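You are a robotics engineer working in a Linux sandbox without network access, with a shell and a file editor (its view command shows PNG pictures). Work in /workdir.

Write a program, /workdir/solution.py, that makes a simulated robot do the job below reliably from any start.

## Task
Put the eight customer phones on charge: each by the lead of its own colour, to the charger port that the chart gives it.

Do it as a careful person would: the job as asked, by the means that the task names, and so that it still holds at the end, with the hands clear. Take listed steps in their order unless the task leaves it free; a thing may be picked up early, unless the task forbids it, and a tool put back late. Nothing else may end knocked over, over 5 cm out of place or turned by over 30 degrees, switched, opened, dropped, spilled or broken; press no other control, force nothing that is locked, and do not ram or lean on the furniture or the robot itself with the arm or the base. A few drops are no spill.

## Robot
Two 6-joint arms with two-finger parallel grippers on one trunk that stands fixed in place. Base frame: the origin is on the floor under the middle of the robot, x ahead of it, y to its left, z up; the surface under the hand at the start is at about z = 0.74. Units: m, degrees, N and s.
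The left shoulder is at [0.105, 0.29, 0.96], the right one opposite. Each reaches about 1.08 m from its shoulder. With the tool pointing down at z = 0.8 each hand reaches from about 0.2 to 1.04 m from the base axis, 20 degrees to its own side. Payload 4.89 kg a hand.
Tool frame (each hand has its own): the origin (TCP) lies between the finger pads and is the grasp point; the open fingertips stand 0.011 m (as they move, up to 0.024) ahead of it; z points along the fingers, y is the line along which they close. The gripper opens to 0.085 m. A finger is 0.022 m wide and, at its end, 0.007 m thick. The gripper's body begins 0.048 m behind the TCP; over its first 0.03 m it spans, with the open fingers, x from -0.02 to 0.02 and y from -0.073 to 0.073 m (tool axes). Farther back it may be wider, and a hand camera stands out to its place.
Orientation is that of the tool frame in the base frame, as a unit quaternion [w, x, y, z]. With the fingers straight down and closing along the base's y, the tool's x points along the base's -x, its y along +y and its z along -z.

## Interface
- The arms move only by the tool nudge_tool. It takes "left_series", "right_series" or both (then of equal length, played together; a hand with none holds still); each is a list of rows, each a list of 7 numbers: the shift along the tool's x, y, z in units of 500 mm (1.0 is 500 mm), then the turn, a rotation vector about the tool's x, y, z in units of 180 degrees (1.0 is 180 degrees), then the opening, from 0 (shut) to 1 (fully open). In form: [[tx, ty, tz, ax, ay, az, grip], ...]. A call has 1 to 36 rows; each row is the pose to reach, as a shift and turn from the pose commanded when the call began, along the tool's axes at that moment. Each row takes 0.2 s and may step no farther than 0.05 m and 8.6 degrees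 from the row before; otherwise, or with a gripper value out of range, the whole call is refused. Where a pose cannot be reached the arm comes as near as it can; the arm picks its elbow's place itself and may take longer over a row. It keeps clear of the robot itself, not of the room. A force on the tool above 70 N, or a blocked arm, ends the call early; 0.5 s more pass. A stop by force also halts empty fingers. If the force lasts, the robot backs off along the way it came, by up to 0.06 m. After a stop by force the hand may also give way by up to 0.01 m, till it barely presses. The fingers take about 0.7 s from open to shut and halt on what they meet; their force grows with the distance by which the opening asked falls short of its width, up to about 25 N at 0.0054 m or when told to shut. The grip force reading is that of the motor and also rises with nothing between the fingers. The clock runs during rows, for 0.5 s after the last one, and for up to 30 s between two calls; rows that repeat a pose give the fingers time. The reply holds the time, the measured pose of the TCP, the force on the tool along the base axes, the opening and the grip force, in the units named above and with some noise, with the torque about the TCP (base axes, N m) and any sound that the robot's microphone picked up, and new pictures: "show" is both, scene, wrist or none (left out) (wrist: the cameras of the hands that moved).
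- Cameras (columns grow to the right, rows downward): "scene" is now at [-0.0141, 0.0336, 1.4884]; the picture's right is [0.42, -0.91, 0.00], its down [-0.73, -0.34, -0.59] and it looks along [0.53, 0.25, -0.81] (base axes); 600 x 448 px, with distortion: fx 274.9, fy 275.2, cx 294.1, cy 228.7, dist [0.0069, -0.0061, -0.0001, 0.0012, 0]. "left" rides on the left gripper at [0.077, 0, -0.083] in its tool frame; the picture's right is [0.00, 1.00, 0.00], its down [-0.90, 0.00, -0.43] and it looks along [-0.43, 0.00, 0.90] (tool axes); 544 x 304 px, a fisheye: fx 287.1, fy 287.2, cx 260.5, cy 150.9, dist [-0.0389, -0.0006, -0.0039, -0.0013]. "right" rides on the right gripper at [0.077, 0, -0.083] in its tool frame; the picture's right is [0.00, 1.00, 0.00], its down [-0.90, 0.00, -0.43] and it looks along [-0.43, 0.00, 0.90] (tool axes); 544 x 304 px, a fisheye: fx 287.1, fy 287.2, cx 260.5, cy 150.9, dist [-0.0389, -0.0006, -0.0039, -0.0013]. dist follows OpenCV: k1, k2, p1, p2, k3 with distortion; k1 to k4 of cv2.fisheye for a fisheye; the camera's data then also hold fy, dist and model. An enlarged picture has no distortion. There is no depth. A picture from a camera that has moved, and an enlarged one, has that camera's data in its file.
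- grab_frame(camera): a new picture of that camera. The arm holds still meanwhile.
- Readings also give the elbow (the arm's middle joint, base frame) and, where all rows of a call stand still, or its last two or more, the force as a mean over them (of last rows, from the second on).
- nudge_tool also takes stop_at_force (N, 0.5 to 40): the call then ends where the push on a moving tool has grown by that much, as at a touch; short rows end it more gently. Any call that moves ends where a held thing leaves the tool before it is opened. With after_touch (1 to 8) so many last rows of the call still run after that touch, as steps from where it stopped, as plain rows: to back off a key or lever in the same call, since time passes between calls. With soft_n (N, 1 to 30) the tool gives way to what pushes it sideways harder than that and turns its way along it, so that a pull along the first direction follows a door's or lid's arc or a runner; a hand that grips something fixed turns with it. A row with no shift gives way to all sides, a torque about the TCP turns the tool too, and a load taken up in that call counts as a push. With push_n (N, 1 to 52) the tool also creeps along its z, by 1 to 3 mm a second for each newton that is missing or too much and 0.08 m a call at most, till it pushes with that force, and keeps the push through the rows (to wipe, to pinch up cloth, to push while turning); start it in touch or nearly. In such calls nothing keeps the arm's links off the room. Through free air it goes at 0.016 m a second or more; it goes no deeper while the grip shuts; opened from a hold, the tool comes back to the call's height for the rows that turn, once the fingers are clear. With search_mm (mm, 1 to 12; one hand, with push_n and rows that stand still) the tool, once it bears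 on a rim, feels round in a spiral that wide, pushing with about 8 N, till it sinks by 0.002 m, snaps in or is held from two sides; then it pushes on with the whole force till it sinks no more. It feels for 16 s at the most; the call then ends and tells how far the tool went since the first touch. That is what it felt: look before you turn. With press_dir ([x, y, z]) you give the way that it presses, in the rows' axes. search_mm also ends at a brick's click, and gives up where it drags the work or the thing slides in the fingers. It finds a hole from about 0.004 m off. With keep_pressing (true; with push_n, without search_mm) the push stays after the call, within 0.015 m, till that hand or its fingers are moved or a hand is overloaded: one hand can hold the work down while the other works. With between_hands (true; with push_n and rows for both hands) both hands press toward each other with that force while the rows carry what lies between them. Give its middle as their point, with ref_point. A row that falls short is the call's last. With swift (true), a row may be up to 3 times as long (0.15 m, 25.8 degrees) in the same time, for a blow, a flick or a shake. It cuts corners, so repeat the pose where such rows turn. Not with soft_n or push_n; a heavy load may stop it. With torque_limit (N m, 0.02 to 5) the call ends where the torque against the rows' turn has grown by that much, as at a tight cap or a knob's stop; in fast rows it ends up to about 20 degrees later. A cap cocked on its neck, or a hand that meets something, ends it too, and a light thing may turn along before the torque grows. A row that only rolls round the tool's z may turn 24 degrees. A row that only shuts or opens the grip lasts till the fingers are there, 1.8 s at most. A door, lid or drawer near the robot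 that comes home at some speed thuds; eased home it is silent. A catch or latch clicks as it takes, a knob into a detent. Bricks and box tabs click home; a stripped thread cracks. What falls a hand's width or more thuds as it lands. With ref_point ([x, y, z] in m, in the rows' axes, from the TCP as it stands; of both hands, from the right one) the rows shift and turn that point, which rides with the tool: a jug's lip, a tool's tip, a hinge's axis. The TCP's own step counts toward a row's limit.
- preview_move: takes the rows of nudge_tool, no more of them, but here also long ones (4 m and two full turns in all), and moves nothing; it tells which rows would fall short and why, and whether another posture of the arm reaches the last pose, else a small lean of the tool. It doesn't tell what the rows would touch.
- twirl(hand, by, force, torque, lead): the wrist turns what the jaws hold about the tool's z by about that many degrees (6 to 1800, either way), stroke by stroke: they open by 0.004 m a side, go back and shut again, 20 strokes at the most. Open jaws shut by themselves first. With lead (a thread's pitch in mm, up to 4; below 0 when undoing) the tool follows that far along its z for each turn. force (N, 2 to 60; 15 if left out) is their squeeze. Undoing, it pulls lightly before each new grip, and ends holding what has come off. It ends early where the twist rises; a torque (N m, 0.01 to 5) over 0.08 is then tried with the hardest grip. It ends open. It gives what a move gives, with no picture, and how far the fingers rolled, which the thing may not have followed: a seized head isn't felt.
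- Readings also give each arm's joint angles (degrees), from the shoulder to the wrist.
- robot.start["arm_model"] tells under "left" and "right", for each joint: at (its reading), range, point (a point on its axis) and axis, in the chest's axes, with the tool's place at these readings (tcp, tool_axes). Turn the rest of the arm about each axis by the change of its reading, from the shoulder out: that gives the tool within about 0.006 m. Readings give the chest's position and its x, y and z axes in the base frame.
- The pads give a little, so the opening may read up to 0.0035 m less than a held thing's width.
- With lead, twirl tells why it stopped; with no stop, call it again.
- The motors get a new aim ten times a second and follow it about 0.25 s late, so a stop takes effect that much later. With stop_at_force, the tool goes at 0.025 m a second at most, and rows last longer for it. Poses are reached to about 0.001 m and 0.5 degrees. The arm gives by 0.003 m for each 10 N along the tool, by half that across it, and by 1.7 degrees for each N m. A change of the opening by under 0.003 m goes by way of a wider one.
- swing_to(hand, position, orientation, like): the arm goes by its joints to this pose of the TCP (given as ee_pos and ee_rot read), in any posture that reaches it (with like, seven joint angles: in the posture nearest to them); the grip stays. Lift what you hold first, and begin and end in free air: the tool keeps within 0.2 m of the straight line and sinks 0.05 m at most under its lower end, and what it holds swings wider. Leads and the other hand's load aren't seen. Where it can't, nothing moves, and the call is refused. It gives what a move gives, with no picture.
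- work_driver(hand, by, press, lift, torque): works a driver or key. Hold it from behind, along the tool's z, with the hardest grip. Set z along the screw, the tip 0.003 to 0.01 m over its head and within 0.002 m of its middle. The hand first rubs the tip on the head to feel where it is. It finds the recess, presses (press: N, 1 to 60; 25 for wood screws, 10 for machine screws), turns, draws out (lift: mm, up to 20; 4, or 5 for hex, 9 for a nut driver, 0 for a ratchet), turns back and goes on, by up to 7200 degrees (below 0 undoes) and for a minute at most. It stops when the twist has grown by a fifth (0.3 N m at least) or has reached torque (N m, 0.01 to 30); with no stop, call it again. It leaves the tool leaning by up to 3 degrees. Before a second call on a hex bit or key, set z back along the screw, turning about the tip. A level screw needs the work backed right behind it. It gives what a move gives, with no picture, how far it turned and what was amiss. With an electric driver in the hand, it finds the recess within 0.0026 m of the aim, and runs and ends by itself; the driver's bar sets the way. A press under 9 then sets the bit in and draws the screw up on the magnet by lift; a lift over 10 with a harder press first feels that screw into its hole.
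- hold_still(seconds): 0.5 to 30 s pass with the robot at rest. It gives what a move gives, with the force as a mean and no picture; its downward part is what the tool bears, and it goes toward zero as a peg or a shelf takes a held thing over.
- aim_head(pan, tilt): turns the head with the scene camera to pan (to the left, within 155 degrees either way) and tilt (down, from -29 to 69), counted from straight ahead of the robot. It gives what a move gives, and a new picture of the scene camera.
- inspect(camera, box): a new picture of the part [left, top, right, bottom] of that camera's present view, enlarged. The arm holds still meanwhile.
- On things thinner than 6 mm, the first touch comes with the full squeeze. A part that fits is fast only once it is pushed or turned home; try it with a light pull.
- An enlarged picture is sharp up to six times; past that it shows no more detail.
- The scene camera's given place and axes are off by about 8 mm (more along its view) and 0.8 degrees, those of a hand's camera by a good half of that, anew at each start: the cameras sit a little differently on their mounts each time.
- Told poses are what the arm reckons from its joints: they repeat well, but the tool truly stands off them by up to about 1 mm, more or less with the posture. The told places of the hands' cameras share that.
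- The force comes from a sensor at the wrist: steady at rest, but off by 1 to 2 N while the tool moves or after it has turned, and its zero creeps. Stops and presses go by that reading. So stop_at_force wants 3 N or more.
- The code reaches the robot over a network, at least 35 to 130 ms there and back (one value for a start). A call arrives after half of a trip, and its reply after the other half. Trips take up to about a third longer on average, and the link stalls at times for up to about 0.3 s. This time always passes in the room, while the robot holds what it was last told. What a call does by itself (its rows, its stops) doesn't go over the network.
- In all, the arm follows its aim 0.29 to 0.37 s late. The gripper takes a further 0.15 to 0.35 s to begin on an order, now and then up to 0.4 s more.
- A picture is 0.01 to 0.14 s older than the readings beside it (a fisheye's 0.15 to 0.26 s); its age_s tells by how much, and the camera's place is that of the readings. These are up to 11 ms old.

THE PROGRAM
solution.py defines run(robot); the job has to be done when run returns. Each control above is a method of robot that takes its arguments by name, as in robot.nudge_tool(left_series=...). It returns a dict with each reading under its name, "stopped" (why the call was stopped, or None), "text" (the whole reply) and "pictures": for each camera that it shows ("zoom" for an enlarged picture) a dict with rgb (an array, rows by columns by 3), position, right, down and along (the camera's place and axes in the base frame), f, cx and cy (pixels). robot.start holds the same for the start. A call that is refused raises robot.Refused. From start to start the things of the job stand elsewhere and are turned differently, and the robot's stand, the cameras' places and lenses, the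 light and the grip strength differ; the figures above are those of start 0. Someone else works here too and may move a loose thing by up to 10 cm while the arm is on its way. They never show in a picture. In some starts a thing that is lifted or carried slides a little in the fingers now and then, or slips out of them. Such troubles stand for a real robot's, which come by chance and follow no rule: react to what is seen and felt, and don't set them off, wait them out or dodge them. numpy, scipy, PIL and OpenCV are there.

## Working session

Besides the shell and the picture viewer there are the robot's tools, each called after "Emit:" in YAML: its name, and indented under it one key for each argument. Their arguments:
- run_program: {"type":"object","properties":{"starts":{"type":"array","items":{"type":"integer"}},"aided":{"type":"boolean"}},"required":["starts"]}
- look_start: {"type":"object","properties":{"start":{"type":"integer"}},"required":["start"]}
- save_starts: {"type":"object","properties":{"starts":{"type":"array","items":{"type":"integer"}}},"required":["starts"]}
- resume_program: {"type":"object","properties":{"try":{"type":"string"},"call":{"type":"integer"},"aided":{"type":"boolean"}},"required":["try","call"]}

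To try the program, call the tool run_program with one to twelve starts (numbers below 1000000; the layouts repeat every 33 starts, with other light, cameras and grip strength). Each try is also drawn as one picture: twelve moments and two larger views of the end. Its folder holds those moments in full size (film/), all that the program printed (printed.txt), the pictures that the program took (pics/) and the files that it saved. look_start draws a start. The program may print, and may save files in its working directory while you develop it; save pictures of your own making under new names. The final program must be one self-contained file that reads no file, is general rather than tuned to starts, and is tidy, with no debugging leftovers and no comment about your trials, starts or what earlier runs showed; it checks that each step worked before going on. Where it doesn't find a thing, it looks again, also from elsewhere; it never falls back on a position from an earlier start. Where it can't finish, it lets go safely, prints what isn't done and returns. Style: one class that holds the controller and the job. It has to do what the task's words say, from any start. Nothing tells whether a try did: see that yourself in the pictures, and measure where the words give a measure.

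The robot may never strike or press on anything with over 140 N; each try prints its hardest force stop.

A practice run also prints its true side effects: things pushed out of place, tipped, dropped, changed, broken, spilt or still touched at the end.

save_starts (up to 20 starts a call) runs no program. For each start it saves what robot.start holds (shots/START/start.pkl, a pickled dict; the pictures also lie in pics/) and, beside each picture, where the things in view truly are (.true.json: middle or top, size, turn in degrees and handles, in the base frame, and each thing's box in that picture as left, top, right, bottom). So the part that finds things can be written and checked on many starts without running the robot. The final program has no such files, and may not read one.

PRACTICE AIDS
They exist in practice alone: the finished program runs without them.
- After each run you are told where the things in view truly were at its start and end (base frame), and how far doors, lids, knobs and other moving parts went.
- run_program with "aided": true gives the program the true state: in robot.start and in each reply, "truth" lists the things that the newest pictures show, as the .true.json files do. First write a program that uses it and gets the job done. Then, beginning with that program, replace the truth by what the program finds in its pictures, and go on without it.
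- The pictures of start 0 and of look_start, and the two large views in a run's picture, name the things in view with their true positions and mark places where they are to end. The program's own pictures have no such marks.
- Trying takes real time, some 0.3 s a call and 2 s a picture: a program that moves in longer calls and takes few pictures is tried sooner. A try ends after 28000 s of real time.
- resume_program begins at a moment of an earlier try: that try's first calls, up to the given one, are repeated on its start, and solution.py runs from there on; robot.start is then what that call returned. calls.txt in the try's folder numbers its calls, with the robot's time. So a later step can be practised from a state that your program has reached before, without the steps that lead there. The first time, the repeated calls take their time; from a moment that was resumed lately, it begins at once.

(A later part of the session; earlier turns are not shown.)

```bash
cd /workdir; diff -r tmp/src_v8 src
```

```text
diff -r tmp/src_v8/a_geom.py src/a_geom.py
38a39,41
> # How likely the arches of plugged cables are to sway so far out of their box.
> SWAYS = ((0.8, (-0.01, 0.02, -0.005, 0.05, 0.0, 0.025)),
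>          (0.4, (-0.03, 0.08, -0.09, 0.09, 0.0, 0.025)))
diff -r tmp/src_v8/e_main.py src/e_main.py
92,96c92,96
<     def loops(self, sway=0.0):
<         """Boxes in which the cables of finished leads arch; they tend to sway to the left."""
<         return [(-0.01 - sway / 5, 0.12 + sway / 2.5, min(end.socket[1], end.other.socket[1]) - sway / 10,
<                  max(end.socket[1], end.other.socket[1]) + sway, 0.0, 0.215 + sway / 2)
<                 for end in self.ends if end.seated and end.name == "phone"]
---
>     def loops(self, sway=0):
>         """The box, if any, in which the cables of finished leads arch."""
>         across = [either.socket[1] for end in self.ends if end.seated and end.name == "phone"
>                   for either in (end, end.other)]
>         return [np.add((-0.01, 0.12, min(across), max(across), 0, 0.215), sway)] if across else []
130c130,132
<         tangle[within] = np.maximum(balls[:, 3] - box_distance(tool, self.loops(0.05)), 0).max(1)
---
>         for chance, sway in SWAYS:
>             depths = balls[:, 3] - box_distance(tool, self.loops(sway))
>             tangle[within] += chance * np.maximum(depths, 0).max(1)
275c277
<         cost = self.effort(hand, frames) + 40 * tangle + np.where(room < 0.008, np.inf, 0)
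---
>         cost = self.effort(hand, frames) + 80 * tangle + np.where(room < 0.008, np.inf, 0)
657a660
>         A dangling end has to touch down well away from the desk's edge.
669c672,673
<         bank = (grip.skew - flat) * self.random.choice([0, 0, 0.33, 0.67, 1], count)
---
>         rolled = (skew_of(grip.held) - grip.skew + 90) % 180 - 90
>         bank = (grip.skew + rolled - flat) * self.random.choice([0, 0, 0.33, 0.67, 1], count)
675a680,682
>         if not tied:
>             outward = -0.16 - carried(plugs, np.array([[-0.28, 0, 0]]))[:, 0, 0]
>             costs += (50 if end.name == "charger" else 200) * np.maximum(outward, 0)
```

```bash
cd /workdir; sed -n 1,500p src/e_main.py
```

```text
class PhoneCharger:
    """The robot's controller and the job. Poses are in the station's frame unless named told."""

    def __init__(self, robot):
        self.robot, self.reading = robot, robot.start
        self.lenses = dict(robot.start["pictures"])
        self.random = np.random.default_rng(0)
        self.table = colour_table()
        self.aim = {hand: self.told(hand) for hand in HANDS}
        self.opening = dict.fromkeys(HANDS, FULL_OPENING)
        self.mount = {camera: np.eye(4) for camera in (*HANDS, "scene")}
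        self.station = dict(self.mount)
        self.hand, self.calibrated, self.held = "left", [], None
        self.ends, self.surveys, self.riders, self.pops = [], [], set(), 0
        self.attempt, self.failed = np.eye(4), []
        self.troubles = RuntimeError, ValueError, cv2.error, robot.Refused

    # ------------------------------------------------------------ moving

    def call(self, control, **arguments):
        """Uses a control of the robot, and listens for plugs that come out."""
        reply = getattr(self.robot, control)(**arguments)
        self.pops += "pop" in re.findall(r"\w+", reply["text"])
        return reply

    def told(self, hand):
        w, x, y, z = self.reading[hand + "_ee_rot"]
        return pose(self.reading[hand + "_ee_pos"], Rotation.from_quat([x, y, z, w]).as_matrix())

    def tool(self, hand=None):
        hand = hand or self.hand
        return np.linalg.inv(self.station[hand]) @ self.told(hand)

    def joints(self, hand, frames):
        return inverse(hand, self.station[hand] @ frames)

    def width(self):
        return self.reading[self.hand + "_gripper_width"]

    def force(self):
        return np.array(self.reading[self.hand + "_wrist_force"])

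    def play(self, frames, opening=None, **options):
        """Takes the working hand through these poses, one a row. Tells why it stopped, if it did."""
        hand = self.hand
        if opening is not None:
            self.opening[hand] = opening
        frames = self.station[hand] @ np.array(frames)
        for part in np.array_split(frames, -(-len(frames) // 36)):
            steps = np.linalg.inv(self.aim[hand]) @ part
            rows = np.c_[steps[:, :3, 3] / 0.5,
                         Rotation.from_matrix(steps[:, :3, :3]).as_rotvec() / np.pi,
                         np.full(len(part), self.opening[hand] / FULL_OPENING)]
            self.reading = self.call("nudge_tool", **{hand + "_series": rows.tolist()}, **options)
            told = self.told(hand)
            distance, angle = apart(part[-1], told)
            followed = distance < 0.8 * MM and angle < 0.6 or "stop_at_force" in options
            self.aim[hand] = part[-1] if followed and not self.reading["stopped"] else told
            if self.reading["stopped"]:
                return self.reading["stopped"]
        return None

    def glide(self, *goals, step=0.03, opening=None, **options):
        """A short move along straight lines."""
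        frames = [np.linalg.inv(self.station[self.hand]) @ self.aim[self.hand]]
        for goal in goals:
            distance, angle = apart(frames[-1], goal)
            count = int(np.ceil(max(distance / step, angle / 6, 1)))
            share, start = np.arange(1, count + 1)[:, None] / count, frames[-1]
            turn = Rotation.from_matrix(start[:3, :3].T @ goal[:3, :3]).as_rotvec()
            frames += list(start @ twist(share * np.append(into(start, goal[:3, 3]), turn)))
        return self.play(frames[1:], opening, **options)

    def set_fingers(self, opening):
        self.play([np.linalg.inv(self.station[self.hand]) @ self.aim[self.hand]], opening)

    def phones(self):
        kinds = [COLOURS[end.colour] for end in self.ends if end.name == "phone"]
        return [box_at(slot, kind.half, 0.006, 0, kind.height)
                for slot, kind in zip(SLOTS, kinds or [COLOURS["blue"]] * 8)]

    def seated_plugs(self):
        """Boxes round the seated plugs and round the stiff first stretches of their cables."""
        boxes = []
        for end in (end for end in self.ends if end.seated):
            shape, stiff = end.shape, SLEEVE.length + (0.005 if end.name == "phone" else 0.012)
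            halves = abs(end.seats[0, :2, 1:3]) @ [shape.width, shape.thick] / 2
            boxes += [box_at(end.socket, *halves, 0, shape.length),
                      box_at(end.socket, SLEEVE.narrow, SLEEVE.narrow, 0, shape.length + stiff)]
        return boxes

    def loops(self, sway=0):
        """The box, if any, in which the cables of finished leads arch."""
        across = [either.socket[1] for end in self.ends if end.seated and end.name == "phone"
                  for either in (end, end.other)]
        return [np.add((-0.01, 0.12, min(across), max(across), 0, 0.215), sway)] if across else []

    def room(self, hand, frames, opening, shy=False):
        """For tool poses: the room to spare (negative: it collides), and how deep in the loops.

        A shy hand keeps its fingers and camera out of the loops altogether. Each degree past a
        joint's limit counts as 2 mm.
        """
        joints = self.joints(hand, frames)
        excess = np.degrees(np.maximum(JOINT_LOW - joints, joints - JOINT_HIGH).max(-1))
        within = excess < 10
        room, tangle = np.full(within.shape, -1.0), np.zeros(within.shape)
        if not within.any():
            return room, tangle
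        station, balls, other = self.station[hand], tool_balls(opening), HANDS[hand == "left"]
        tool = carried(frames[within], balls[:, :3])
        arm, arm_radii = arm_balls(hand, joints[within])
        arm = into(station, arm)
        moving = np.concatenate([tool[:, 20:], arm[:, :18]], 1)
        radii = np.append(balls[20:, 3] + 2 * MM, arm_radii[:18] + 0.01)
        rest = self.told(other) if hand == self.hand else pose(PARKED[other], FINGERS_DOWN)
        others, other_radii = arm_balls(other, inverse(other, rest))
        others = into(station, np.vstack([others, out_of(rest, balls[20:, :3])]))
        boxes = [DESK, *WALLS, *FURNITURE, *self.phones(), *self.seated_plugs()]
        hooks = balls[:, 2] > -0.12
        room[within] = np.min([
            (box_distance(tool[:, hooks], shy * self.loops()) - balls[hooks, 3]).min(1),
            np.where(excess[within] > 0, -2 * MM * excess[within], 1),
            (box_distance(tool[:, :20], boxes[1:]) - balls[:20, 3]).min(1),
            tool[:, :20, 2].min(1), (box_distance(moving, boxes) - radii).min(1),
            (box_distance(out_of(station, moving), TRUNK) - radii).min(1),
            ball_distance(moving, radii + 0.02, others, np.append(other_radii, balls[20:, 3])),
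            ball_distance(moving[:, :-10], radii[:-10], arm[:, 18:], arm_radii[18:]),
            ball_distance(tool, balls[:, 3] + 0.01, arm[:, 8:15], arm_radii[8:15])], 0)
        for chance, sway in SWAYS:
            depths = balls[:, 3] - box_distance(tool, self.loops(sway))
            tangle[within] += chance * np.maximum(depths, 0).max(1)
        return room, tangle

    def effort(self, hand, frames, start=None):
        """How far the joints are from the start, in radians."""
        start = self.tool(hand) if start is None else start
        return np.nan_to_num(np.linalg.norm(
            self.joints(hand, frames) - self.joints(hand, start), axis=-1), nan=99)

    def leg(self, start, goal):
        """Poses along a straight line, turning as they would if the joints ran evenly."""
        ends = self.joints(self.hand, np.array([start, goal]))
        count = int(max(apart(start, goal)[0] / 0.011, np.linalg.norm(ends[1] - ends[0]) / 0.03)) + 2
        turns = self.station[self.hand][:3, :3].T @ forward(
            self.hand, np.linspace(*ends, count))[:, :3, :3]
        return pose(np.linspace(start[:3, 3], goal[:3, 3], count), turns)[1:]

    def route(self, start, stops, goal, opening):
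        """The cost and poses of a free way by these places; the tool leans there as it must."""
        hand, places = self.hand, [start[:3, 3]]
        for stop in (*stops, goal[:3, 3]):
            pieces = int(np.linalg.norm(stop - places[-1]) / 0.15) + 1 if stops else 1
            places += list(np.linspace(places[-1], stop, pieces + 1)[1:])
        direct = self.leg(start, goal)[:, :3, :3]
        bearing, lean = grid(range(0, 360, 45), (20, 40, 65)).T
        leans = np.vstack([[np.eye(3)], turned(bearing, lean) @ turned(-bearing)])
        turns = (leans[:, None] @ direct[np.linspace(0, len(direct) - 1, 6).astype(int)])
        layers = [start[None], *(pose(p, turns.reshape(-1, 3, 3)) for p in places[1:-1]), goal[None]]
        joints = [np.nan_to_num(self.joints(hand, layer)) for layer in layers]
        tolls = []
        for k in range(1, len(layers)):
            room, tangle = self.room(hand, layers[k], opening)
            barred = (room < 0) & (k < len(layers) - 1)
            tolls.append(np.where(barred, np.inf, 150 * np.maximum(0.03 - room, 0) + 100 * tangle)
                         + ((joints[k - 1][:, None] - joints[k]) ** 2).sum(-1)
                         / (np.linalg.norm(places[k] - places[k - 1]) + 0.1))
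        least = np.full(len(tolls), -MM)
        least[-1] += np.clip(self.room(hand, goal[None], opening)[0][0], -3 * MM, 0)
        least[0] = min(least[0], self.room(hand, start[None], opening)[0][0] - MM)
        for _ in range(8):
            total, before = np.zeros(1), []
            for toll in tolls:
                before.append((total[:, None] + toll).argmin(0))
                total = (total[:, None] + toll).min(0)
            if np.isinf(total[0]):
                break
            picks = [0]
            for links in reversed(before):
                picks.insert(0, links[picks[0]])
            legs = [self.leg(layers[k][picks[k]], layers[k + 1][picks[k + 1]])
                    for k in range(len(tolls))]
            rooms = [self.room(hand, leg, opening) for leg in legs]
            blocked = [k for k, (room, _) in enumerate(rooms) if room.min() < least[k]]
            if not blocked:
                room, tangle = np.hstack(rooms)
                return len(room) + 300 * (np.maximum(0.012 - room, 0) + tangle).sum(), legs
            for k in blocked:
                near = [np.linalg.norm(joints[j] - joints[j][picks[j]], axis=1) < 0.45
                        for j in (k, k + 1)]
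                tolls[k][np.ix_(*near)] = np.inf
        return np.inf, None

    def travel(self, goal, ways=None, opening=None, step=0.047, ranked=False):
        """Moves the working hand by the best of the given ways, or else over what is in its way.

        Of ranked ways it takes the first that is free.
        """
        start = self.tool()
        if ways is None:
            ways = [[]] + [[np.append(frame[:2, 3], height) for frame in (start, goal)
                            if frame[2, 3] < height] for height in (0.12, 0.3, 0.42)]
            middle = (start[:3, 3] + goal[:3, 3]) / 2
            ways += [[stop] for stop in (middle, start[:3, 3], *self.random.normal(middle, 0.07, (3, 3)))]
        wide = opening or self.width()
        cost, legs = np.inf, None
        for stops in ways:
            if legs is None or not ranked and cost > 1.5 * len(self.leg(start, goal)) + 15:
                cost, legs = min((cost, legs), self.route(start, stops, goal, wide), key=lambda r: r[0])
        if legs is None:
            raise RuntimeError("no free way for the arm")
        rows, last = [start], start
        for leg in legs:
            for frame in leg:
                distance, angle = apart(rows[-1], frame)
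                if distance > step or angle > 7.8:
                    rows.append(last)
                last = frame
            rows.append(last)
        stopped = self.play([*rows[1:], goal], opening)
        if stopped or apart(self.tool(), goal)[0] > 0.012:
            raise RuntimeError(f"the arm did not arrive ({stopped or 'it fell short'})")

    def park(self):
        rest = np.linalg.inv(self.station[self.hand]) @ pose(PARKED[self.hand], FINGERS_DOWN)
        if apart(self.tool(), rest)[0] > 0.02:
            self.travel(rest)

    def use(self, hand):
        """Makes this the working hand, with the other one parked."""
        if hand != self.hand:
            self.park()
            self.hand = hand

    # ------------------------------------------------------------ looking

    def look(self, point, radius, camera=None):
        """An enlarged picture of the surroundings of a point."""
        camera = camera or self.hand
        lens, station = self.lenses[camera], self.station[camera]
        eye = view_of(lens).told
        if camera in HANDS:
            eye = self.told(camera) @ pose(HAND_CAMERA, HAND_CAMERA_AXES)
        ray = into(eye @ self.mount[camera], out_of(station, point))
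        size = np.array(lens["rgb"].shape[1::-1])
        half = int(np.clip(lens["f"] * np.arctan(radius / np.linalg.norm(ray)), 45, size[1] / 2))
        corner = np.clip(lens_pixel(lens, ray), half, size - half).astype(int) - half
        reply = self.call("inspect", camera=camera, box=np.append(corner, corner + 2 * half).tolist())
        view = view_of(reply["pictures"]["zoom"])
        view.frame = np.linalg.inv(station) @ view.told @ self.mount[camera]
        return view

    def look_at_desk(self, point, radius):
        """A picture in which the leads' colours are labelled."""
        view = self.look(point, radius)
        solids = [box_corners(box) for box in FURNITURE + self.phones() + self.seated_plugs()]
        solids += [out_of(self.tool(), grid([-0.012, 0.012], [side * self.width() / 2, side * (
            self.width() / 2 + 0.009)], [-0.04, finger_reach(self.width())])) for side in (-1, 1)]
        view.hidden = hidden_pixels(view, solids) | beyond_desk(view)
        view.colours = label_colours(view, self.table)
        view.labels = view.colours * ~view.hidden
        return view

    def viewpoint(self, hand, point, sights, distance, field, then=None):
        """The cost and tool pose of the handiest view of a point along one of these lines."""
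        count = 4000
        yaw, bearing = self.random.uniform(-180, 180, (2, count))
        rots = (turned(bearing, 65 * self.random.random(count)) @ turned(yaw) @ FINGERS_DOWN)
        for k, near in enumerate((self.tool(hand), self.tool(hand) if then is None else then)):
            rots[k::6] = near[:3, :3] @ Rotation.from_rotvec(
                self.random.normal(0, 0.12, rots[k::6, 0].shape)).as_matrix()
        sights = sights[self.random.integers(len(sights), size=count)]
        rays = (sights[:, None] @ rots)[:, 0]
        seen = (abs(rays[:, 0] + 0.3) < field[0]) & (abs(rays[:, 1]) < field[1]) & (rays[:, 2] > 0)
        frames = pose(point - distance * sights - rots @ HAND_CAMERA, rots)[seen]
        room, tangle = self.room(hand, frames, FULL_OPENING, shy=True)
        cost = self.effort(hand, frames) + 80 * tangle + np.where(room < 0.008, np.inf, 0)
        if then is not None:
            cost += 1.2 * self.effort(hand, frames, then)
        return cost.min(), frames[cost.argmin()]

    def sights(self, least, most, bearing=(-180, 180)):
        """Random lines of sight that slant from the vertical by so many degrees."""
        return turned(self.random.uniform(*bearing, 200), -self.random.uniform(least, most, 200)) @ -UP

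    def survey(self, spot, slants=((0, 8), (0, 20), (0, 35))):
        """Pictures a part of the desk from above and remembers it."""
        options = []
        for hand, slant in product(self.calibrated, slants):
            cost, frame = self.viewpoint(hand, spot, self.sights(*slant), 0.4, (0.05, 0.2))
            options.append((cost + slant[1] / 8 + 8 * (hand != self.hand), hand, frame))
        cost, hand, frame = min(options, key=lambda option: option[0])
        if np.isinf(cost):
            return None
        self.use(hand)
        self.travel(frame, opening=FULL_OPENING)
        view = self.look_at_desk(spot, 0.17)
        view.spot = spot
        self.surveys = [view] + [old for old in self.surveys if np.linalg.norm(old.spot - spot) > 0.04]
        return view

    def clutter(self, points, label, surveys=None):
        """For points on the desk: 1 where another lead was last seen, 0 where it was bare."""
        clutter, unseen = np.full(points.shape[:-1], 0.15), np.ones(points.shape[:-1], bool)
        loose = [end.label for end in self.ends if not end.seated and end.label != label]
        for view in surveys or self.surveys:
            pixels = project(view, points * [1, 1, 0])
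            shown = unseen & (sample((~view.hidden).astype(np.float32), pixels) > 0.5)
            taken = cv2.morphologyEx(np.isin(view.labels, loose).astype(np.float32),
                                     cv2.MORPH_OPEN, np.ones((2, 2)))
            clutter[shown] = sample(cv2.dilate(taken, np.ones((19, 19))), pixels)[shown]
            unseen &= ~shown
        clutter[box_distance(points, FURNITURE + WALLS) < 0.005] = 2.0
        return clutter + np.maximum(DESK[0] + 0.05 - points[..., 0], 0) / 0.01

    def find_station(self):
        """Places the station roughly with the head's camera, turning the head if need be."""
        for head in (None, (20, 48), (0, 45), (35, 50)):
            if head:
                self.aim_head(*head)
            station, likeness = find_station(view_of(self.lenses["scene"]))
            if likeness > 0.72:
                self.station = dict.fromkeys(self.station, station)
                return
        raise RuntimeError("the charging station is not in sight")

    def aim_head(self, pan, tilt):
        self.reading = self.call("aim_head", pan=float(pan), tilt=float(tilt))
        self.lenses["scene"] = self.reading["pictures"]["scene"]

    def calibrate(self):
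        """Fixes the station and the camera's mount for the working hand, by the charger's lamps."""
        hand, sightings = self.hand, []
        side = 1 if hand == "left" else -1
        wide = [(0, 0.36, 0.17, (0, 15), (-180, 180)), (0, 0.42, 0.2, (10, 30), (-60, 60))]
        close = [(0.06, 0.16, 0.05, (48, 58), (-15, 15)), (0.05, 0.19, 0.06, (35, 45), (50, 75)),
                 (0.06, 0.21, 0.06, (0, 15), (-180, 180)), (0.02, 0.19, 0.06, (30, 45), (-70, -30))]
        for k, (along, distance, radius, slant, bearing) in enumerate(2 * wide + 2 * close):
            if (k < 4) == bool(sightings):
                continue
            point = LAMPS.mean(0) + [0, side * along, 0]
            cost, frame = self.viewpoint(hand, point, self.sights(*slant, bearing), distance,
                                         (0.06, 0.2))
            if np.isinf(cost):
                continue
            self.travel(frame, opening=FULL_OPENING)
            view, station = self.look(point, radius), self.station[hand]
            view.frame = station @ view.frame
            pixels = find_lamps(view, station[2, 3] + LAMPS[0, 2])
            if not sightings:
                station = match_lamp_row(view, pixels, station)
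            if station is None or len(match_lamps(view, pixels, station)[0]) < 2:
                continue
            sightings.append((view, *match_lamps(view, pixels, station)))
            self.station[hand], self.mount[hand], miss = adjust(sightings, station)
            if len(sightings) > 4 and miss < 0.3:
                self.calibrated.append(hand)
                for camera in self.station.keys() - self.calibrated:
                    self.station[camera] = self.station[hand]
                return
        raise RuntimeError("the charger's lamps were not made out")

    def read_colours(self, points, radius):
        """The colours of the chart's icons or of the phones, seen from the head."""
        for turn in (0, 12, -12):
            ray = out_of(self.station["scene"], points.mean(0)) - self.lenses["scene"]["position"]
            if turn or unit(ray) @ self.lenses["scene"]["along"] < 0.9:
                self.aim_head(np.degrees(np.arctan2(ray[1], ray[0])) + turn,
                              np.degrees(np.arcsin(-unit(ray)[2])))
            names, mismatch = name_colours(self.look(points.mean(0), radius, "scene"), points, 0.025)
            if mismatch < 0.45:
                return names
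        raise RuntimeError("the colours of the chart or the phones were not made out")

    def read_job(self):
        """Lists both ends of each lead with their sockets, from the left phone to the right."""
        self.ends, chart = [], self.read_colours(ICONS, 0.2)
        for slot, colour in zip(SLOTS, self.read_colours(SLOTS + [-0.028, 0, 0.12], 0.17)):
            kind, label = COLOURS[colour], list(COLOURS).index(colour) + 1
            pair = [Record(colour=colour, label=label, name=name, socket=socket, seated=None,
                           shape=Record(**vars(PLUGS[plug]), pale=colour == "white"), near=None,
                           laid=None, bearings=[],
                           seats=pose(socket, turned(np.array(yaws), 90)))
                    for name, plug, socket, yaws in (
                        ("charger", "usb", PORTS[chart.index(colour)], (0, 180)),
                        ("phone", kind.plug, slot + kind.height * UP,
                         (90, 270) if kind.plug == "flat" else range(0, 360, 15)))]
            pair[0].other, pair[1].other = pair[1], pair[0]
            self.ends += pair

    def sightings_of(self, end, views):
        """The two likeliest poses of this plug or, if that is loose too, of the lead's other one."""
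        found = []
        for view in views:
            spotted = {e.name: [] if e.seated else spot_plugs(view, e.label, e.shape, self.random)
                       for e in (end, end.other)}
            for which in (end, end.other):
                for likeness, plug in spotted[which.name]:
                    doubtful = any(
                        rival > likeness + (0.08 if which.name == "phone" else -0.08)
                        and apart(plug, other)[0] < 0.012 for rival, other in spotted[which.other.name])
                    if likeness > 0.72:
                        found.append((likeness - 0.3 * doubtful - 0.15 * (which is not end), which, plug))
        return [sighting[1:] for sighting in sorted(found, key=lambda sighting: -sighting[0])[:2]]

    def search(self, end):
        """Yields new pictures of where the lead may lie; with the places it covers, if it is central."""
        near, old = end.near, [view.spot for view in self.surveys]
        trace = max((trace_lead(view, end.label) for view in self.surveys), key=len, default=[])
        if near is None and len(trace):
            near = trace.mean(0)
        likely = end.socket * [1, 2, 0] if near is None else near * [1, 1, 0]
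        spots = sorted(SEARCH_SPOTS, key=lambda spot: np.linalg.norm(spot - likely) + 0.3 * any(
            near is None and np.allclose(spot, seen) for seen in old))
        for spot in spots if near is None else [likely, *spots]:
            if end.other.seated and np.linalg.norm((spot - end.other.socket)[:2]) > 0.3:
                continue
            for _ in range(2):
                view = self.survey(spot)
                if view is None:
                    break
                trace = [] if end.other.seated else trace_lead(view, end.label)
                middle = np.mean(trace, 0) * [1, 1, 0] if len(trace) else spot
                central, spot = np.linalg.norm(middle - spot) < 0.05, middle
                yield view, trace if central else []
                if central:
                    break

    def look_past_glare(self, end, view):
        """A slanting picture of a lead, if one can be had: from above a plug may shine like the wood."""
        trace = trace_lead(view, end.label)
        slanting = self.survey(trace.mean(0) if len(trace) else view.spot, [(28, 38)])
        return [slanting] if slanting else []

    # ------------------------------------------------------------ taking plugs up

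    def approach(self, end, held):
        """For each way round: the tool's pose over the socket and with the plug home."""
        home = end.seats @ np.linalg.inv(held)[..., None, :, :]
        back, height = (0.012, 0.19 - end.socket[2]) if end.name == "phone" else (0.025, 0.03)
        return shifted(home, back * unit(home[..., :3, 2] * [-1, -1, 0]) + height * UP), home

    def seat_costs(self, hand, end, held, width):
        """What it costs to plug in with such a hold, for each way round."""
        before, home = self.approach(end, held)
        room, tangle = self.room(hand, np.array([before, home, backed_off(home)]), width + 0.006)
        lean = unit(home[..., :3, 2] * [1, 1, 0])
        awkward = 4 * (1 - lean[..., 0]) if end.name == "charger" else 2 * (1 - lean[..., 1])
        lack = np.maximum(-room.min(0) / MM, 0)
        return np.where(lack > 5, np.inf, 8 * lack + awkward + 20 * tangle.mean(0))

    def choose_grip(self, end, plug, views=(), swivels=(0, 15, 30, 40, 50, 60)):
        """The best grip on a lying plug; direct if it can be plugged in with that grip."""
        best = None
        for swivel in sorted({*swivels, *(-swivel for swivel in swivels)}, key=abs):
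            if best and best.cost < 8 + abs(swivel) / 10:
                break
            grips = grips_of(end.shape, plug, swivel)
            tools, holds = np.array([(grip.tool, squeezed(end.shape, grip.held))
                                     for grip in grips]).swapaxes(0, 1)
            width = max(grip.width for grip in grips)
            for hand in self.calibrated:
                room, tangle = self.room(hand, np.array([tools, hovering(tools)]), width + 0.014, True)
                plugging = np.full(len(grips), np.inf)
                if not swivel and (end.name == "charger" or end.other.seated):
                    plugging = self.seat_costs(hand, end, holds, width).min(1)
                costs = (np.minimum(plugging, 7) + 0.5 * self.effort(hand, tools)
                         + 30 * tangle.max(0) + 2.5 * (hand != self.hand) + tightness(room.min(0))
                         + sum(4 * nearness(tools, failed) for failed in self.failed))
                for grip, cost, direct in zip(grips, costs, plugging < 7):
                    cost += (grip.flaw + abs(grip.slope - (40 if direct else 85)) / 25
                             + 1.5 * (direct and grip.side < 0))
                    if cost < (best.cost if best else np.inf):
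                        crowd, gap = finger_gap(views, grip)
                        if not best or cost + 40 * crowd < best.cost:
                            best = Record(**vars(grip), cost=cost + 40 * crowd, crowd=crowd, end=end,
                                          opening=grip.width + 2 * gap, hand=hand, direct=direct)
        return best

    def line_up(self, end, plug):
        """Measures a plug from close by and ends hovering at it. Gives the grip, or None."""
        views, grip = [], self.choose_grip(end, plug)
        for _ in range(4):
            if grip is None:
                return None
            if grip.hand != self.hand:
                views = []
            self.use(grip.hand)
            self.attempt = grip.tool
            hover, middle = hovering(grip.tool), out_of(plug, [-end.shape.length / 2, 0, 0])
            if not views:
                across = np.cross(middle - out_of(hover, HAND_CAMERA), plug[:3, 0])
                sights = self.sights(5, 42)
                sights = sights[np.argsort(-abs(sights @ across))]
                for count, distance in ((60, 0.2), (100, 0.28)):
                    cost, frame = self.viewpoint(self.hand, middle, sights[:count], distance,
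                                                 (0.17, 0.55), hover)
                    if np.isfinite(cost):
                        self.travel(frame, opening=grip.width + 0.024)
                        views.append(self.look_at_desk(middle, 0.04))
```

```bash
cd /workdir; sed -n 500,980p src/e_main.py
```

```text
                        views.append(self.look_at_desk(middle, 0.04))
                        break
            self.travel(hover, opening=grip.width + 0.014)
            views.append(self.look_at_desk(middle, grip.width / 2 + 0.026))
            plug, share = measure_plug(views[-3:], end.label, end.shape, plug, self.random)
            if share < 0.55 or share < 0.8 and not end.other.seated and share < measure_plug(
                    views[-3:], end.label, end.other.shape, plug, self.random)[1]:
                return None
            grip = self.choose_grip(end, plug, views[-3:])
            if grip and grip.hand == self.hand:
                distance, angle = apart(hovering(grip.tool), hover)
                if distance < 0.02 and angle < 20:
                    return grip if grip.crowd < 0.12 else None
        return None

    def line_up_on_cable(self, end, view, trace):
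        """Hovers at a free stretch of the lead's cable, which may be double. Gives the grip, or None."""
        cable = Record(name="cable", colour=end.colour, label=end.label, shape=CABLE, other=end)
        options = []
        for rank, stretch in enumerate(straight_stretches(trace, self.random)):
            grip = len(options) < 10 and self.choose_grip(cable, stretch, [view])
            if grip and grip.crowd < 0.2:
                options.append((grip.cost - 200 * grip.opening + rank / 10, grip))
        if not options:
            return None
        grip = min(options, key=lambda option: option[0])[1]
        grip.width += CABLE.width
        self.use(grip.hand)
        self.attempt = grip.tool
        self.travel(hovering(grip.tool), opening=grip.opening)
        return grip

    def rider_on(self, end, view, before):
        """A loose lead that has come along with this one, and so may be hooked on it."""
        own = trace_lead(view, end.label)
        for other in self.ends[::2]:
            trace = trace_lead(view, other.label)
            if len(own) and len(trace) and not (other.seated or other.other.seated):
                gap = cKDTree(own).query(trace)[0].min()
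                new = np.mean(self.clutter(trace, end.label, before) == 0) > 0.6
                if gap < 4 * MM if other.label in self.riders else gap < 0.06 and new:
                    self.riders.add(other.label)
                    other.near, other.laid = trace.mean(0), None
                    return other
        return None

    def find_grip(self, end):
        """Hovers at the plug, or else at the lead's other plug or its cable. None if it can't.

        A lead that is hooked on this one has to be taken away first.
        """
        earlier = self.sightings_of(end, self.surveys) if end.near is None else []
        if end.laid is not None:
            earlier, end.laid = [(end, end.laid)], None
        for which, plug in earlier:
            if grip := self.line_up(which, plug):
                return grip
        tried, before = [], self.surveys
        for view, trace in self.search(end):
            if end.other.seated and (rider := self.rider_on(end, view, before)):
                return self.find_grip(rider)
            sightings = self.sightings_of(end, [view])
            if (sightings or len(trace)) and all(which is not end for which, _ in sightings):
                sightings = self.sightings_of(end, [view, *self.look_past_glare(end, view)])
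            for which, plug in sightings:
                if all(which is not other or apart(plug, old)[0] > 0.01 for other, old in tried):
                    tried.append((which, plug))
                    if grip := self.line_up(which, plug):
                        return grip
            if len(trace) and (grip := self.line_up_on_cable(end, view, trace)):
                return grip
        return None

    def holding(self):
        shape = self.held.end.shape
        return (max(shape.thick - 2.5 * MM, 0.8 * MM) < self.width()
                < max(shape.width, self.held.width) + 1.8 * MM)

    def close_on(self, grip):
        self.held = grip
        self.set_fingers(0.0)
        if not self.holding():
            raise RuntimeError("the fingers did not close on it")

    def pick(self, grip):
        """Goes down from hovering and takes hold; for a cable, right down to the desk."""
        self.glide(shifted(grip.tool, 0.016 * UP), opening=grip.opening)
        before = self.force()
        self.glide(grip.tool, grip.tool, step=0.007)
        if (self.force()[2] - before[2] > (6 if grip.direct else 11)
                or apart(self.tool(), grip.tool)[0] > 4 * MM):
            raise RuntimeError("the fingers did not get down beside it")
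        if grip.end.name == "cable":
            self.glide(shifted(grip.tool, -5 * MM * UP), step=MM, stop_at_force=3)
        self.close_on(grip)
        grip.held = squeezed(grip.end.shape, grip.held, self.width())
        grip.direct = grip.direct and self.seat_costs(self.hand, grip.end, grip.held, grip.width).min() < 20

    def over_socket(self):
        """The tool's pose, moved up or down till the held plug's tip just clears the socket."""
        end, tool = self.held.end, self.tool()
        height = end.socket[2] + end.shape.tip[-1, 0] + 1.5 * MM
        return shifted(tool, (height - (tool @ self.held.held)[2, 3]) * UP)

    def draw_out(self):
        """Lifts the held plug out of its socket. A phone is leant so that its slot holds it back."""
        over = self.over_socket()
        if self.held.end.name == "phone":
            for start, way in ((self.tool(), LEFT), (over, -LEFT)):
                self.glide(start, shifted(start, 0.008 * way), step=0.0016, stop_at_force=5)
                leant = shifted(self.tool(), 1.5 * MM * way)
                self.glide(leant, shifted(leant, 0.013 * UP), step=0.003)
        self.glide(shifted(over, 0.012 * UP), step=0.004)

    def unplug(self, end):
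        """Draws a seated plug out with the grip that put it in."""
        grip = end.seated
        self.use(grip.hand)
        self.travel(backed_off(grip.tool), opening=grip.width + 0.006)
        self.glide(grip.tool, grip.tool, step=0.01)
        self.close_on(grip)
        self.draw_out()
        if not self.pops:
            self.glide(grip.tool, step=0.003, stop_at_force=10)
            raise RuntimeError(f"its plug did not come out of the {end.name}")
        self.pops, end.seated, grip.direct = 0, None, False
        self.glide(shifted(grip.tool, [-0.08, 0, 0.05] if end.name == "charger" else 0.06 * UP))

    # ------------------------------------------------------------ carrying and laying out

    def carry(self, stops, goal):
        """Brings the held plug by these places to the goal, lifting a loose lead clear first."""
        if self.tool()[2, 3] < 0.05:
            self.glide(hovering(self.tool()), step=0.02)
        here, loose = self.tool()[:3, 3], not self.held.end.other.seated
        ways = [stops, [here + 0.04 * UP, *stops], [stop + 0.02 * UP for stop in stops]]
        if loose:
            ways, extra = [], 0.16 * (self.held.end.label in self.riders)
            for height, wide in product((0.42 + extra, 0.35 + extra, 0.27), (0.24, 0.19)):
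                way = [(min(here[0], 0.24), here[1])]
                if here[0] > -0.04:
                    side = np.copysign(wide, here[1])
                    way += [(min(here[0], 0.2), side), (-0.1, side)]
                way = [np.append(place, height) for place in (*way, stops[0][:2])]
                ways.append([here - 0.05 * self.tool()[:3, 2], *way, *stops])
        self.travel(goal, ways, step=0.035, ranked=loose)
        if not self.holding():
            raise RuntimeError("it slipped out of the fingers")

    def overpass(self, end):
        """Places by which a lead's loose end rises to its socket, with the cable kept in front."""
        across = end.socket[1] - 0.012
        stops = [np.array([-0.11, (across + end.other.socket[1]) / 2, 0.2]),
                 np.array([-0.01, across, 0.25])]
        return stops if end.name == "phone" else stops[:1]

    def lying_places(self, count=2500):
        """Random ways to put the held plug down, the best first: costs, plug and tool poses.

        A plug that its cable rolls the awkward way lies flatter if the cable curves to the right.
        A dangling end has to touch down well away from the desk's edge.
        """
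        grip, end, draw = self.held, self.held.end, self.random.uniform
        shape, tied = end.shape, end.other.seated
        flat = grip.skew if shape.width == shape.thick else 180 * round(grip.skew / 180)
        places, yaw = draw((-0.25, -0.34, 0), (-0.08, 0.28, 0), (count, 3)), draw(0, 360, count)
        costs = np.zeros(count)
        if tied:
            bearing, curl = draw(125, 240, count), draw(-25, 15) - 55 * (20 < grip.skew - flat < 68)
            places = end.other.socket * [1, 1, 0] + (0.215 - abs(curl) / 2500) * turned(bearing)[:, :, 0]
            yaw = bearing + curl
            costs += 3 * (abs(bearing[:, None] - end.bearings) < 12).sum(1)
        rolled = (skew_of(grip.held) - grip.skew + 90) % 180 - 90
        bank = (grip.skew + rolled - flat) * self.random.choice([0, 0, 0.33, 0.67, 1], count)
        plugs = pose(places + breadth(shape, bank + 90)[:, None] / 2 * UP, turned(yaw, 0, flat + bank))
        tools = plugs @ np.linalg.inv(grip.held)
        lowest = carried(tools, finger_corners(grip.width + 0.01))[..., 2].min(1)
        tools = shifted(tools, np.maximum(1.2 * MM - lowest, 0)[:, None] * UP)
        if end.name == "cable":
            plugs = pose(places, turned(yaw + 90))
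        if not tied:
            outward = -0.16 - carried(plugs, np.array([[-0.28, 0, 0]]))[:, 0, 0]
            costs += (50 if end.name == "charger" else 200) * np.maximum(outward, 0)
        strip = grid(np.linspace(-0.08 if tied else -0.33, 0.02, 16), (-0.02, 0, 0.02), [0])
        cover = self.clutter(carried(plugs, strip), end.label).mean(1)
        room = self.room(self.hand, np.array([tools, hovering(tools)]), grip.width + 0.014, True)[0].min(0)
        costs += 20 * cover + self.effort(self.hand, tools) + abs(bank) / 12
        return [(costs[k], plugs[k], tools[k]) for k in np.argsort(costs) if room[k] > 0]

    def outcomes(self, plug):
        """Where the plug that is wanted next may come to rest, if the held one is put down so.

        A lead that is plugged in at its other end keeps its new bearing, but springs back in shape.
        """
        grip, end = self.held, self.held.end
        if not end.other.seated:
            return [plug if end.name == "charger" else plug @ pose([-0.32, 0, 0], turned(180))]
        foot, old = end.other.socket * [1, 1, 0], grip.tool @ grip.held
        bearing = bearing_of(plug[:3, 3] - foot)
        return [*(pose(foot, turned(bearing)) @ pose([0.185, 0, 5 * MM], turned([-25, 15], 0, grip.skew))),
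                pose(foot, turned(bearing - bearing_of(old[:3, 3] - foot))) @ shifted(old, -foot)]

    def lay_out(self):
        """Puts the held lead down before the charger, where it can be gripped better."""
        grip, end, tied = self.held, self.held.end, self.held.end.other.seated
        wanted = end if tied or end.name == "charger" else end.other
        if tied and not grip.direct:
            end.bearings.append(bearing_of((grip.tool @ grip.held)[:3, 3] - end.other.socket))
        options = []
        for cost, plug, tool in self.lying_places()[::15 if tied else 3][:40]:
            after = [self.choose_grip(wanted, lying, swivels=[0]) for lying in self.outcomes(plug)]
            options.append((cost + np.mean([next_grip.cost if next_grip else 20 for next_grip in after]),
                            plug, tool))
            if len(options) > 10 and min(option[0] for option in options) < cost + 2.5:
                break
        if not options:
            raise RuntimeError("there is no room to lay it out")
        _, plug, tool = min(options, key=lambda option: option[0])
        near, stops = (plug + 2 * self.outcomes(plug)[0])[:3, 3] / 3, [tool[:3, 3] + 0.03 * UP]
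        if not tied:
            stops.insert(0, stops[0] + 0.3 * UP - 0.27 * plug[:3, 0])
        elif self.tool()[0, 3] > 0 and self.tool()[2, 3] > 0.1:
            stops = self.overpass(end)[::-1] + stops
        self.carry(stops, shifted(tool, 0.01 * UP))
        self.glide(tool, step=0.005)
        self.release(0.014, hovering(tool))
        wanted.near, wanted.laid = near, plug if end.name == "charger" else None

    def release(self, gap, away):
        self.set_fingers(self.held.width + gap)
        self.held = None
        self.glide(away, step=0.02)

    def withdraw(self):
        """Backs the open hand away wrist first, so that no cable stays hooked over it."""
        swings = twist(self.random.normal(0, 0.35, (400, 6)) * np.repeat([0, 1], 3))
        frames = self.tool() @ swings @ pose([0, 0, -0.08])
        room, tangle = self.room(self.hand, frames, self.width())
        costs = self.effort(self.hand, frames) + 30 * tangle + tightness(room - 0.01)
        with suppress(*self.troubles):
            self.travel(frames[costs.argmin()], [[]] if np.isfinite(costs.min()) else [])

    # ------------------------------------------------------------ plugging in

    def landing(self, end):
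        """The way from the port to a bare place where the loose end can be taken up again."""
        options, tied = [], Record(**{**vars(end.other), "other": Record(seated=True)})
        for bearing in range(140, 231, 10):
            plug = pose(end.socket * [1, 1, 0] + 5 * MM * UP, turned(bearing)) @ pose([0.2, 0, 0])
            spots = out_of(plug, grid(np.linspace(-0.06, 0.05, 8), np.linspace(-0.04, 0.04, 5), [0]))
            grip = self.choose_grip(tied, plug, swivels=[0])
            options.append((10 * self.clutter(spots, end.label).mean() + abs(bearing - 190) / 40
                            + (grip.cost if grip else 20) / 3, bearing))
        return turned(min(options)[1])[:, 0]

    def check_hold(self):
        """Measures again how the plug sits in the fingers, and tells whether it was made out."""
        if not self.holding():
            raise RuntimeError("it slipped out of the fingers")
        tool, grip, shape = self.tool(), self.held, self.held.end.shape
        grip.held = squeezed(shape, grip.held, self.width())
        guess = tool @ grip.held
        view = self.look(out_of(guess, [-shape.length / 2, 0, 0]), 0.028)
        view.pads = Record(tool=tool, gap=self.width())
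        rolled = shape.width > shape.thick and abs(grip.held[1, 2]) > 0.07
        across = 1 - 0.6 * abs(grip.held[1, 1:3])
        spread = np.array([1.5 * MM, *0.5 * MM * across, 0.12 if rolled else 0.04, *0.04 * across[::-1]])
        steps = np.diag([2.5 * MM, 2 * MM, 2 * MM, 0.2, 0.09, 0.09])[[3] * int(rolled) + [0, 1, 2, 4, 5]]
        changes = [0 * spread] + [way * step for far in (1, 2) for step in steps for way in (far, -far)]
        best = 0.0
        for k, change in enumerate(changes):
            plug, share = fit_plug([view], shape, about_middle(guess, shape, change), spread)
            share -= 0.04 * change.any()
            if share > max(best, 0.7):
                grip.held = np.linalg.inv(tool) @ plug
            best = max(best, share)
            if best > 0.85 and k >= 2 * rolled:
                break
        return best > 0.6

    def best_seat(self):
        """The handiest way round for the held plug, and the tool's pose over the socket."""
        grip, end = self.held, self.held.end
        before, home = self.approach(end, grip.held)
        costs = (self.seat_costs(self.hand, end, grip.held, grip.width)
                 + 0.4 * self.effort(self.hand, home))
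        if np.isinf(costs.min()) or into(grip.held, finger_corners(self.width()))[:, 0].max() > MM:
            raise RuntimeError("it has shifted in the fingers")
        return end.seats[costs.argmin()], before[costs.argmin()]

    def push_home(self, seat):
        """Feels for the socket with the held plug, pushes it in and tells whether it snapped.

        A phone rocks with a tip that is dragged across it, so that way it is tapped first.
        """
        end, held = self.held.end, self.held.held
        tip, home = end.shape.tip[-1, 0], seat @ np.linalg.inv(held)
        above = shifted(home, (tip + 2.5 * MM) * UP)

        def depth():
            return tip + seat[2, 3] - (self.tool() @ held)[2, 3]

        def snapped():
            return "snap" in self.reading["text"] and depth() > MM

        def press(*way, force):
            self.glide(*way, shifted(way[-1], -(tip + 0.01) * UP), step=0.0016, stop_at_force=force)
            return snapped()

        def press_on():
            return depth() > (1 if end.name == "phone" else 2.5) * MM and press(self.tool(), force=27)

        self.glide(shifted(home, (tip - depth()) * UP), above, above, step=0.015)
        aim = shifted(above, (above - self.tool())[:3, 3] * [0.8, 0.8, 0]
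                      + 0.5 * MM * unit(home[:3, 2] * [1, 1, 0]))
        for across in (0, 1.8 * MM, -1.8 * MM) if end.name == "phone" else [0]:
            start = shifted(aim, across * LEFT)
            if press(self.over_socket(), start, start, force=18 if end.name == "phone" else 8):
                return True
            if not self.reading["stopped"]:
                break
            if press_on():
                return True
        else:
            start = shifted(aim, -1.5 * MM * UP)
            self.glide(self.over_socket(), aim, start, step=0.004)
            self.play([start] * 3, push_n=18, search_mm=4, press_dir=(-home[2, :3]).tolist())
            if snapped() or press_on():
                return True
        self.draw_out()
        return False

    def clear_socket(self, seat, before):
        """Brushes cables off the socket with the plug's tip, then looks whether a phone has moved."""
        end = self.held.end
        over = shifted(seat @ np.linalg.inv(self.held.held), (end.shape.tip[-1, 0] + 1.5 * MM) * UP)
        strokes = shifted(over, [(0.016, 0, 0), (-0.016, 0, 0)])
        strokes = strokes[self.room(self.hand, strokes, self.width())[0] > -2 * MM]
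        self.glide(over, *strokes, over, step=0.005, stop_at_force=8)
        self.glide(before, before, step=0.015)
        if end.name == "phone":
            place = spot_socket(self.look(end.socket, 0.025), end.socket, end.shape)
            if place is not None:
                end.seats[:, :3, 3] = place

    def insert(self):
        """Carries the held plug to its socket, plugs it in and lets go."""
        grip, end = self.held, self.held.end
        if end.other.seated:
            stops = self.overpass(end)
        else:
            outward, foot = self.landing(end), end.socket * [1, 1, 0]
            end.other.near = foot + 0.19 * outward
            stops = [foot + 0.28 * outward + 0.3 * UP, foot + 0.2 * outward + 0.165 * UP]
        self.carry(stops, self.best_seat()[1])
        for along in (0, 1.3 * MM, -1.3 * MM):
            if self.pops:
                raise RuntimeError("a plug was heard to come out")
            if not self.check_hold() and along:
                break
            seat, before = self.best_seat()
            if apart(before, self.tool())[1] > 20:
                self.travel(before, [[]])
            if self.push_home(shifted(seat, [along, 0, 0])):
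                end.seated, grip.tool = grip, self.tool()
                self.release(0.007, backed_off(grip.tool))
                self.withdraw()
                return
            self.clear_socket(seat, before)
        raise RuntimeError("its plug did not go into the socket")

    # ------------------------------------------------------------ the job

    def check_plugs(self):
        """Looks at the seated plugs from a few sides, and strikes off those that are not there."""
        for end in self.ends:
            end.seen = 0.0 if end.seated else 1.0
        views = 0
        for bearing in (35, -35, 55, -55, 20, -20):
            doubtful = [end for end in self.ends if end.seen < 0.75]
            if not doubtful or views > 2:
                break
            cost, frame = self.viewpoint(
                self.hand, np.mean([end.socket for end in doubtful], 0),
                self.sights(42, 58, (bearing - 8, bearing + 8)), 0.38, (0.1, 0.3))
            if np.isfinite(cost):
                self.travel(frame, opening=FULL_OPENING)
                view, views = None, views + 1
                for end in doubtful:
                    if view is None or not in_picture(view, project(view, end.socket), 80):
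                        view = self.look_at_desk(end.socket - [0, 0.04, 0], 0.13)
                    end.seen = max(end.seen, standing_share(view, end))
        for end in sorted(self.ends, key=lambda end: end.seen):
            if views > 1 and end.seen < (0.75 if self.pops > 0 else 0.1):
                print(f"The {end.colour} lead has come out of the {end.name}.")
                end.seated, end.near, self.pops = None, end.socket, self.pops - 1
        self.pops = 0

    def connect(self, pair):
        """Plugs one lead into the charger and then into its phone."""
        for _ in range(14):
            try:
                if self.pops:
                    self.check_plugs()
                end = next((end for end in pair if not end.seated), None)
                if end is None:
                    return
                if grip := self.find_grip(end):
                    self.pick(grip)
                elif end.other.seated:
                    self.unplug(end.other)
                else:
                    print(f"The {end.colour} lead was not found where it can be gripped.")
                    return
                if self.held.direct and self.held.end is end:
                    self.insert()
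                else:
                    self.lay_out()
            except self.troubles as trouble:
                print(f"The {pair[0].colour} lead: {trouble}.")
                self.failed.append(self.attempt)
                for either in pair:
                    either.near = self.tool()[:3, 3]
                self.recover()

    def recover(self):
        """Puts down what the fingers still hold and gets them clear."""
        for _ in range(3):
            if self.held and self.width() > 0.8 * MM and self.tool()[2, 3] > 0.04:
                if not getattr(self.held.end, "seated", None):
                    with suppress(*self.troubles):
                        self.lay_out()
        with suppress(*self.troubles):
            if self.held:
                self.release(0.008, hovering(self.tool()))
            elif self.tool()[2, 3] < 0.1:
                self.glide(hovering(self.tool()))
            else:
                self.withdraw()

    def prepare(self):
        """Finds the station and reads the job. The left hand can do it alone if it must."""
        self.calibrated = []
        self.find_station()
        for self.hand in HANDS[::-1]:
            self.park()
        self.read_job()
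        with suppress(*self.troubles):
            self.use("right")
            self.calibrate()
        self.use("left")
        self.calibrate()
        self.survey(SEARCH_SPOTS[2])

    def done(self):
        return self.ends and all(end.seated for end in self.ends) and not self.pops

    def run(self):
        for _ in range(6):
            try:
                if "left" not in self.calibrated:
                    self.prepare()
                for end in self.ends[::2]:
                    self.connect((end, end.other))
                self.check_plugs()
                self.park()
            except self.troubles as trouble:
                print(f"Trouble: {trouble}.")
                self.recover()
                continue
            if self.done():
                print("All eight phones are on charge.")
                return
        undone = [f"the {end.colour} lead to the {end.name}" for end in self.ends if not end.seated]
        print("Not done:", ", ".join(undone) or ("the last check" if self.ends else "all leads"))


def run(robot):
    PhoneCharger(robot).run()
```

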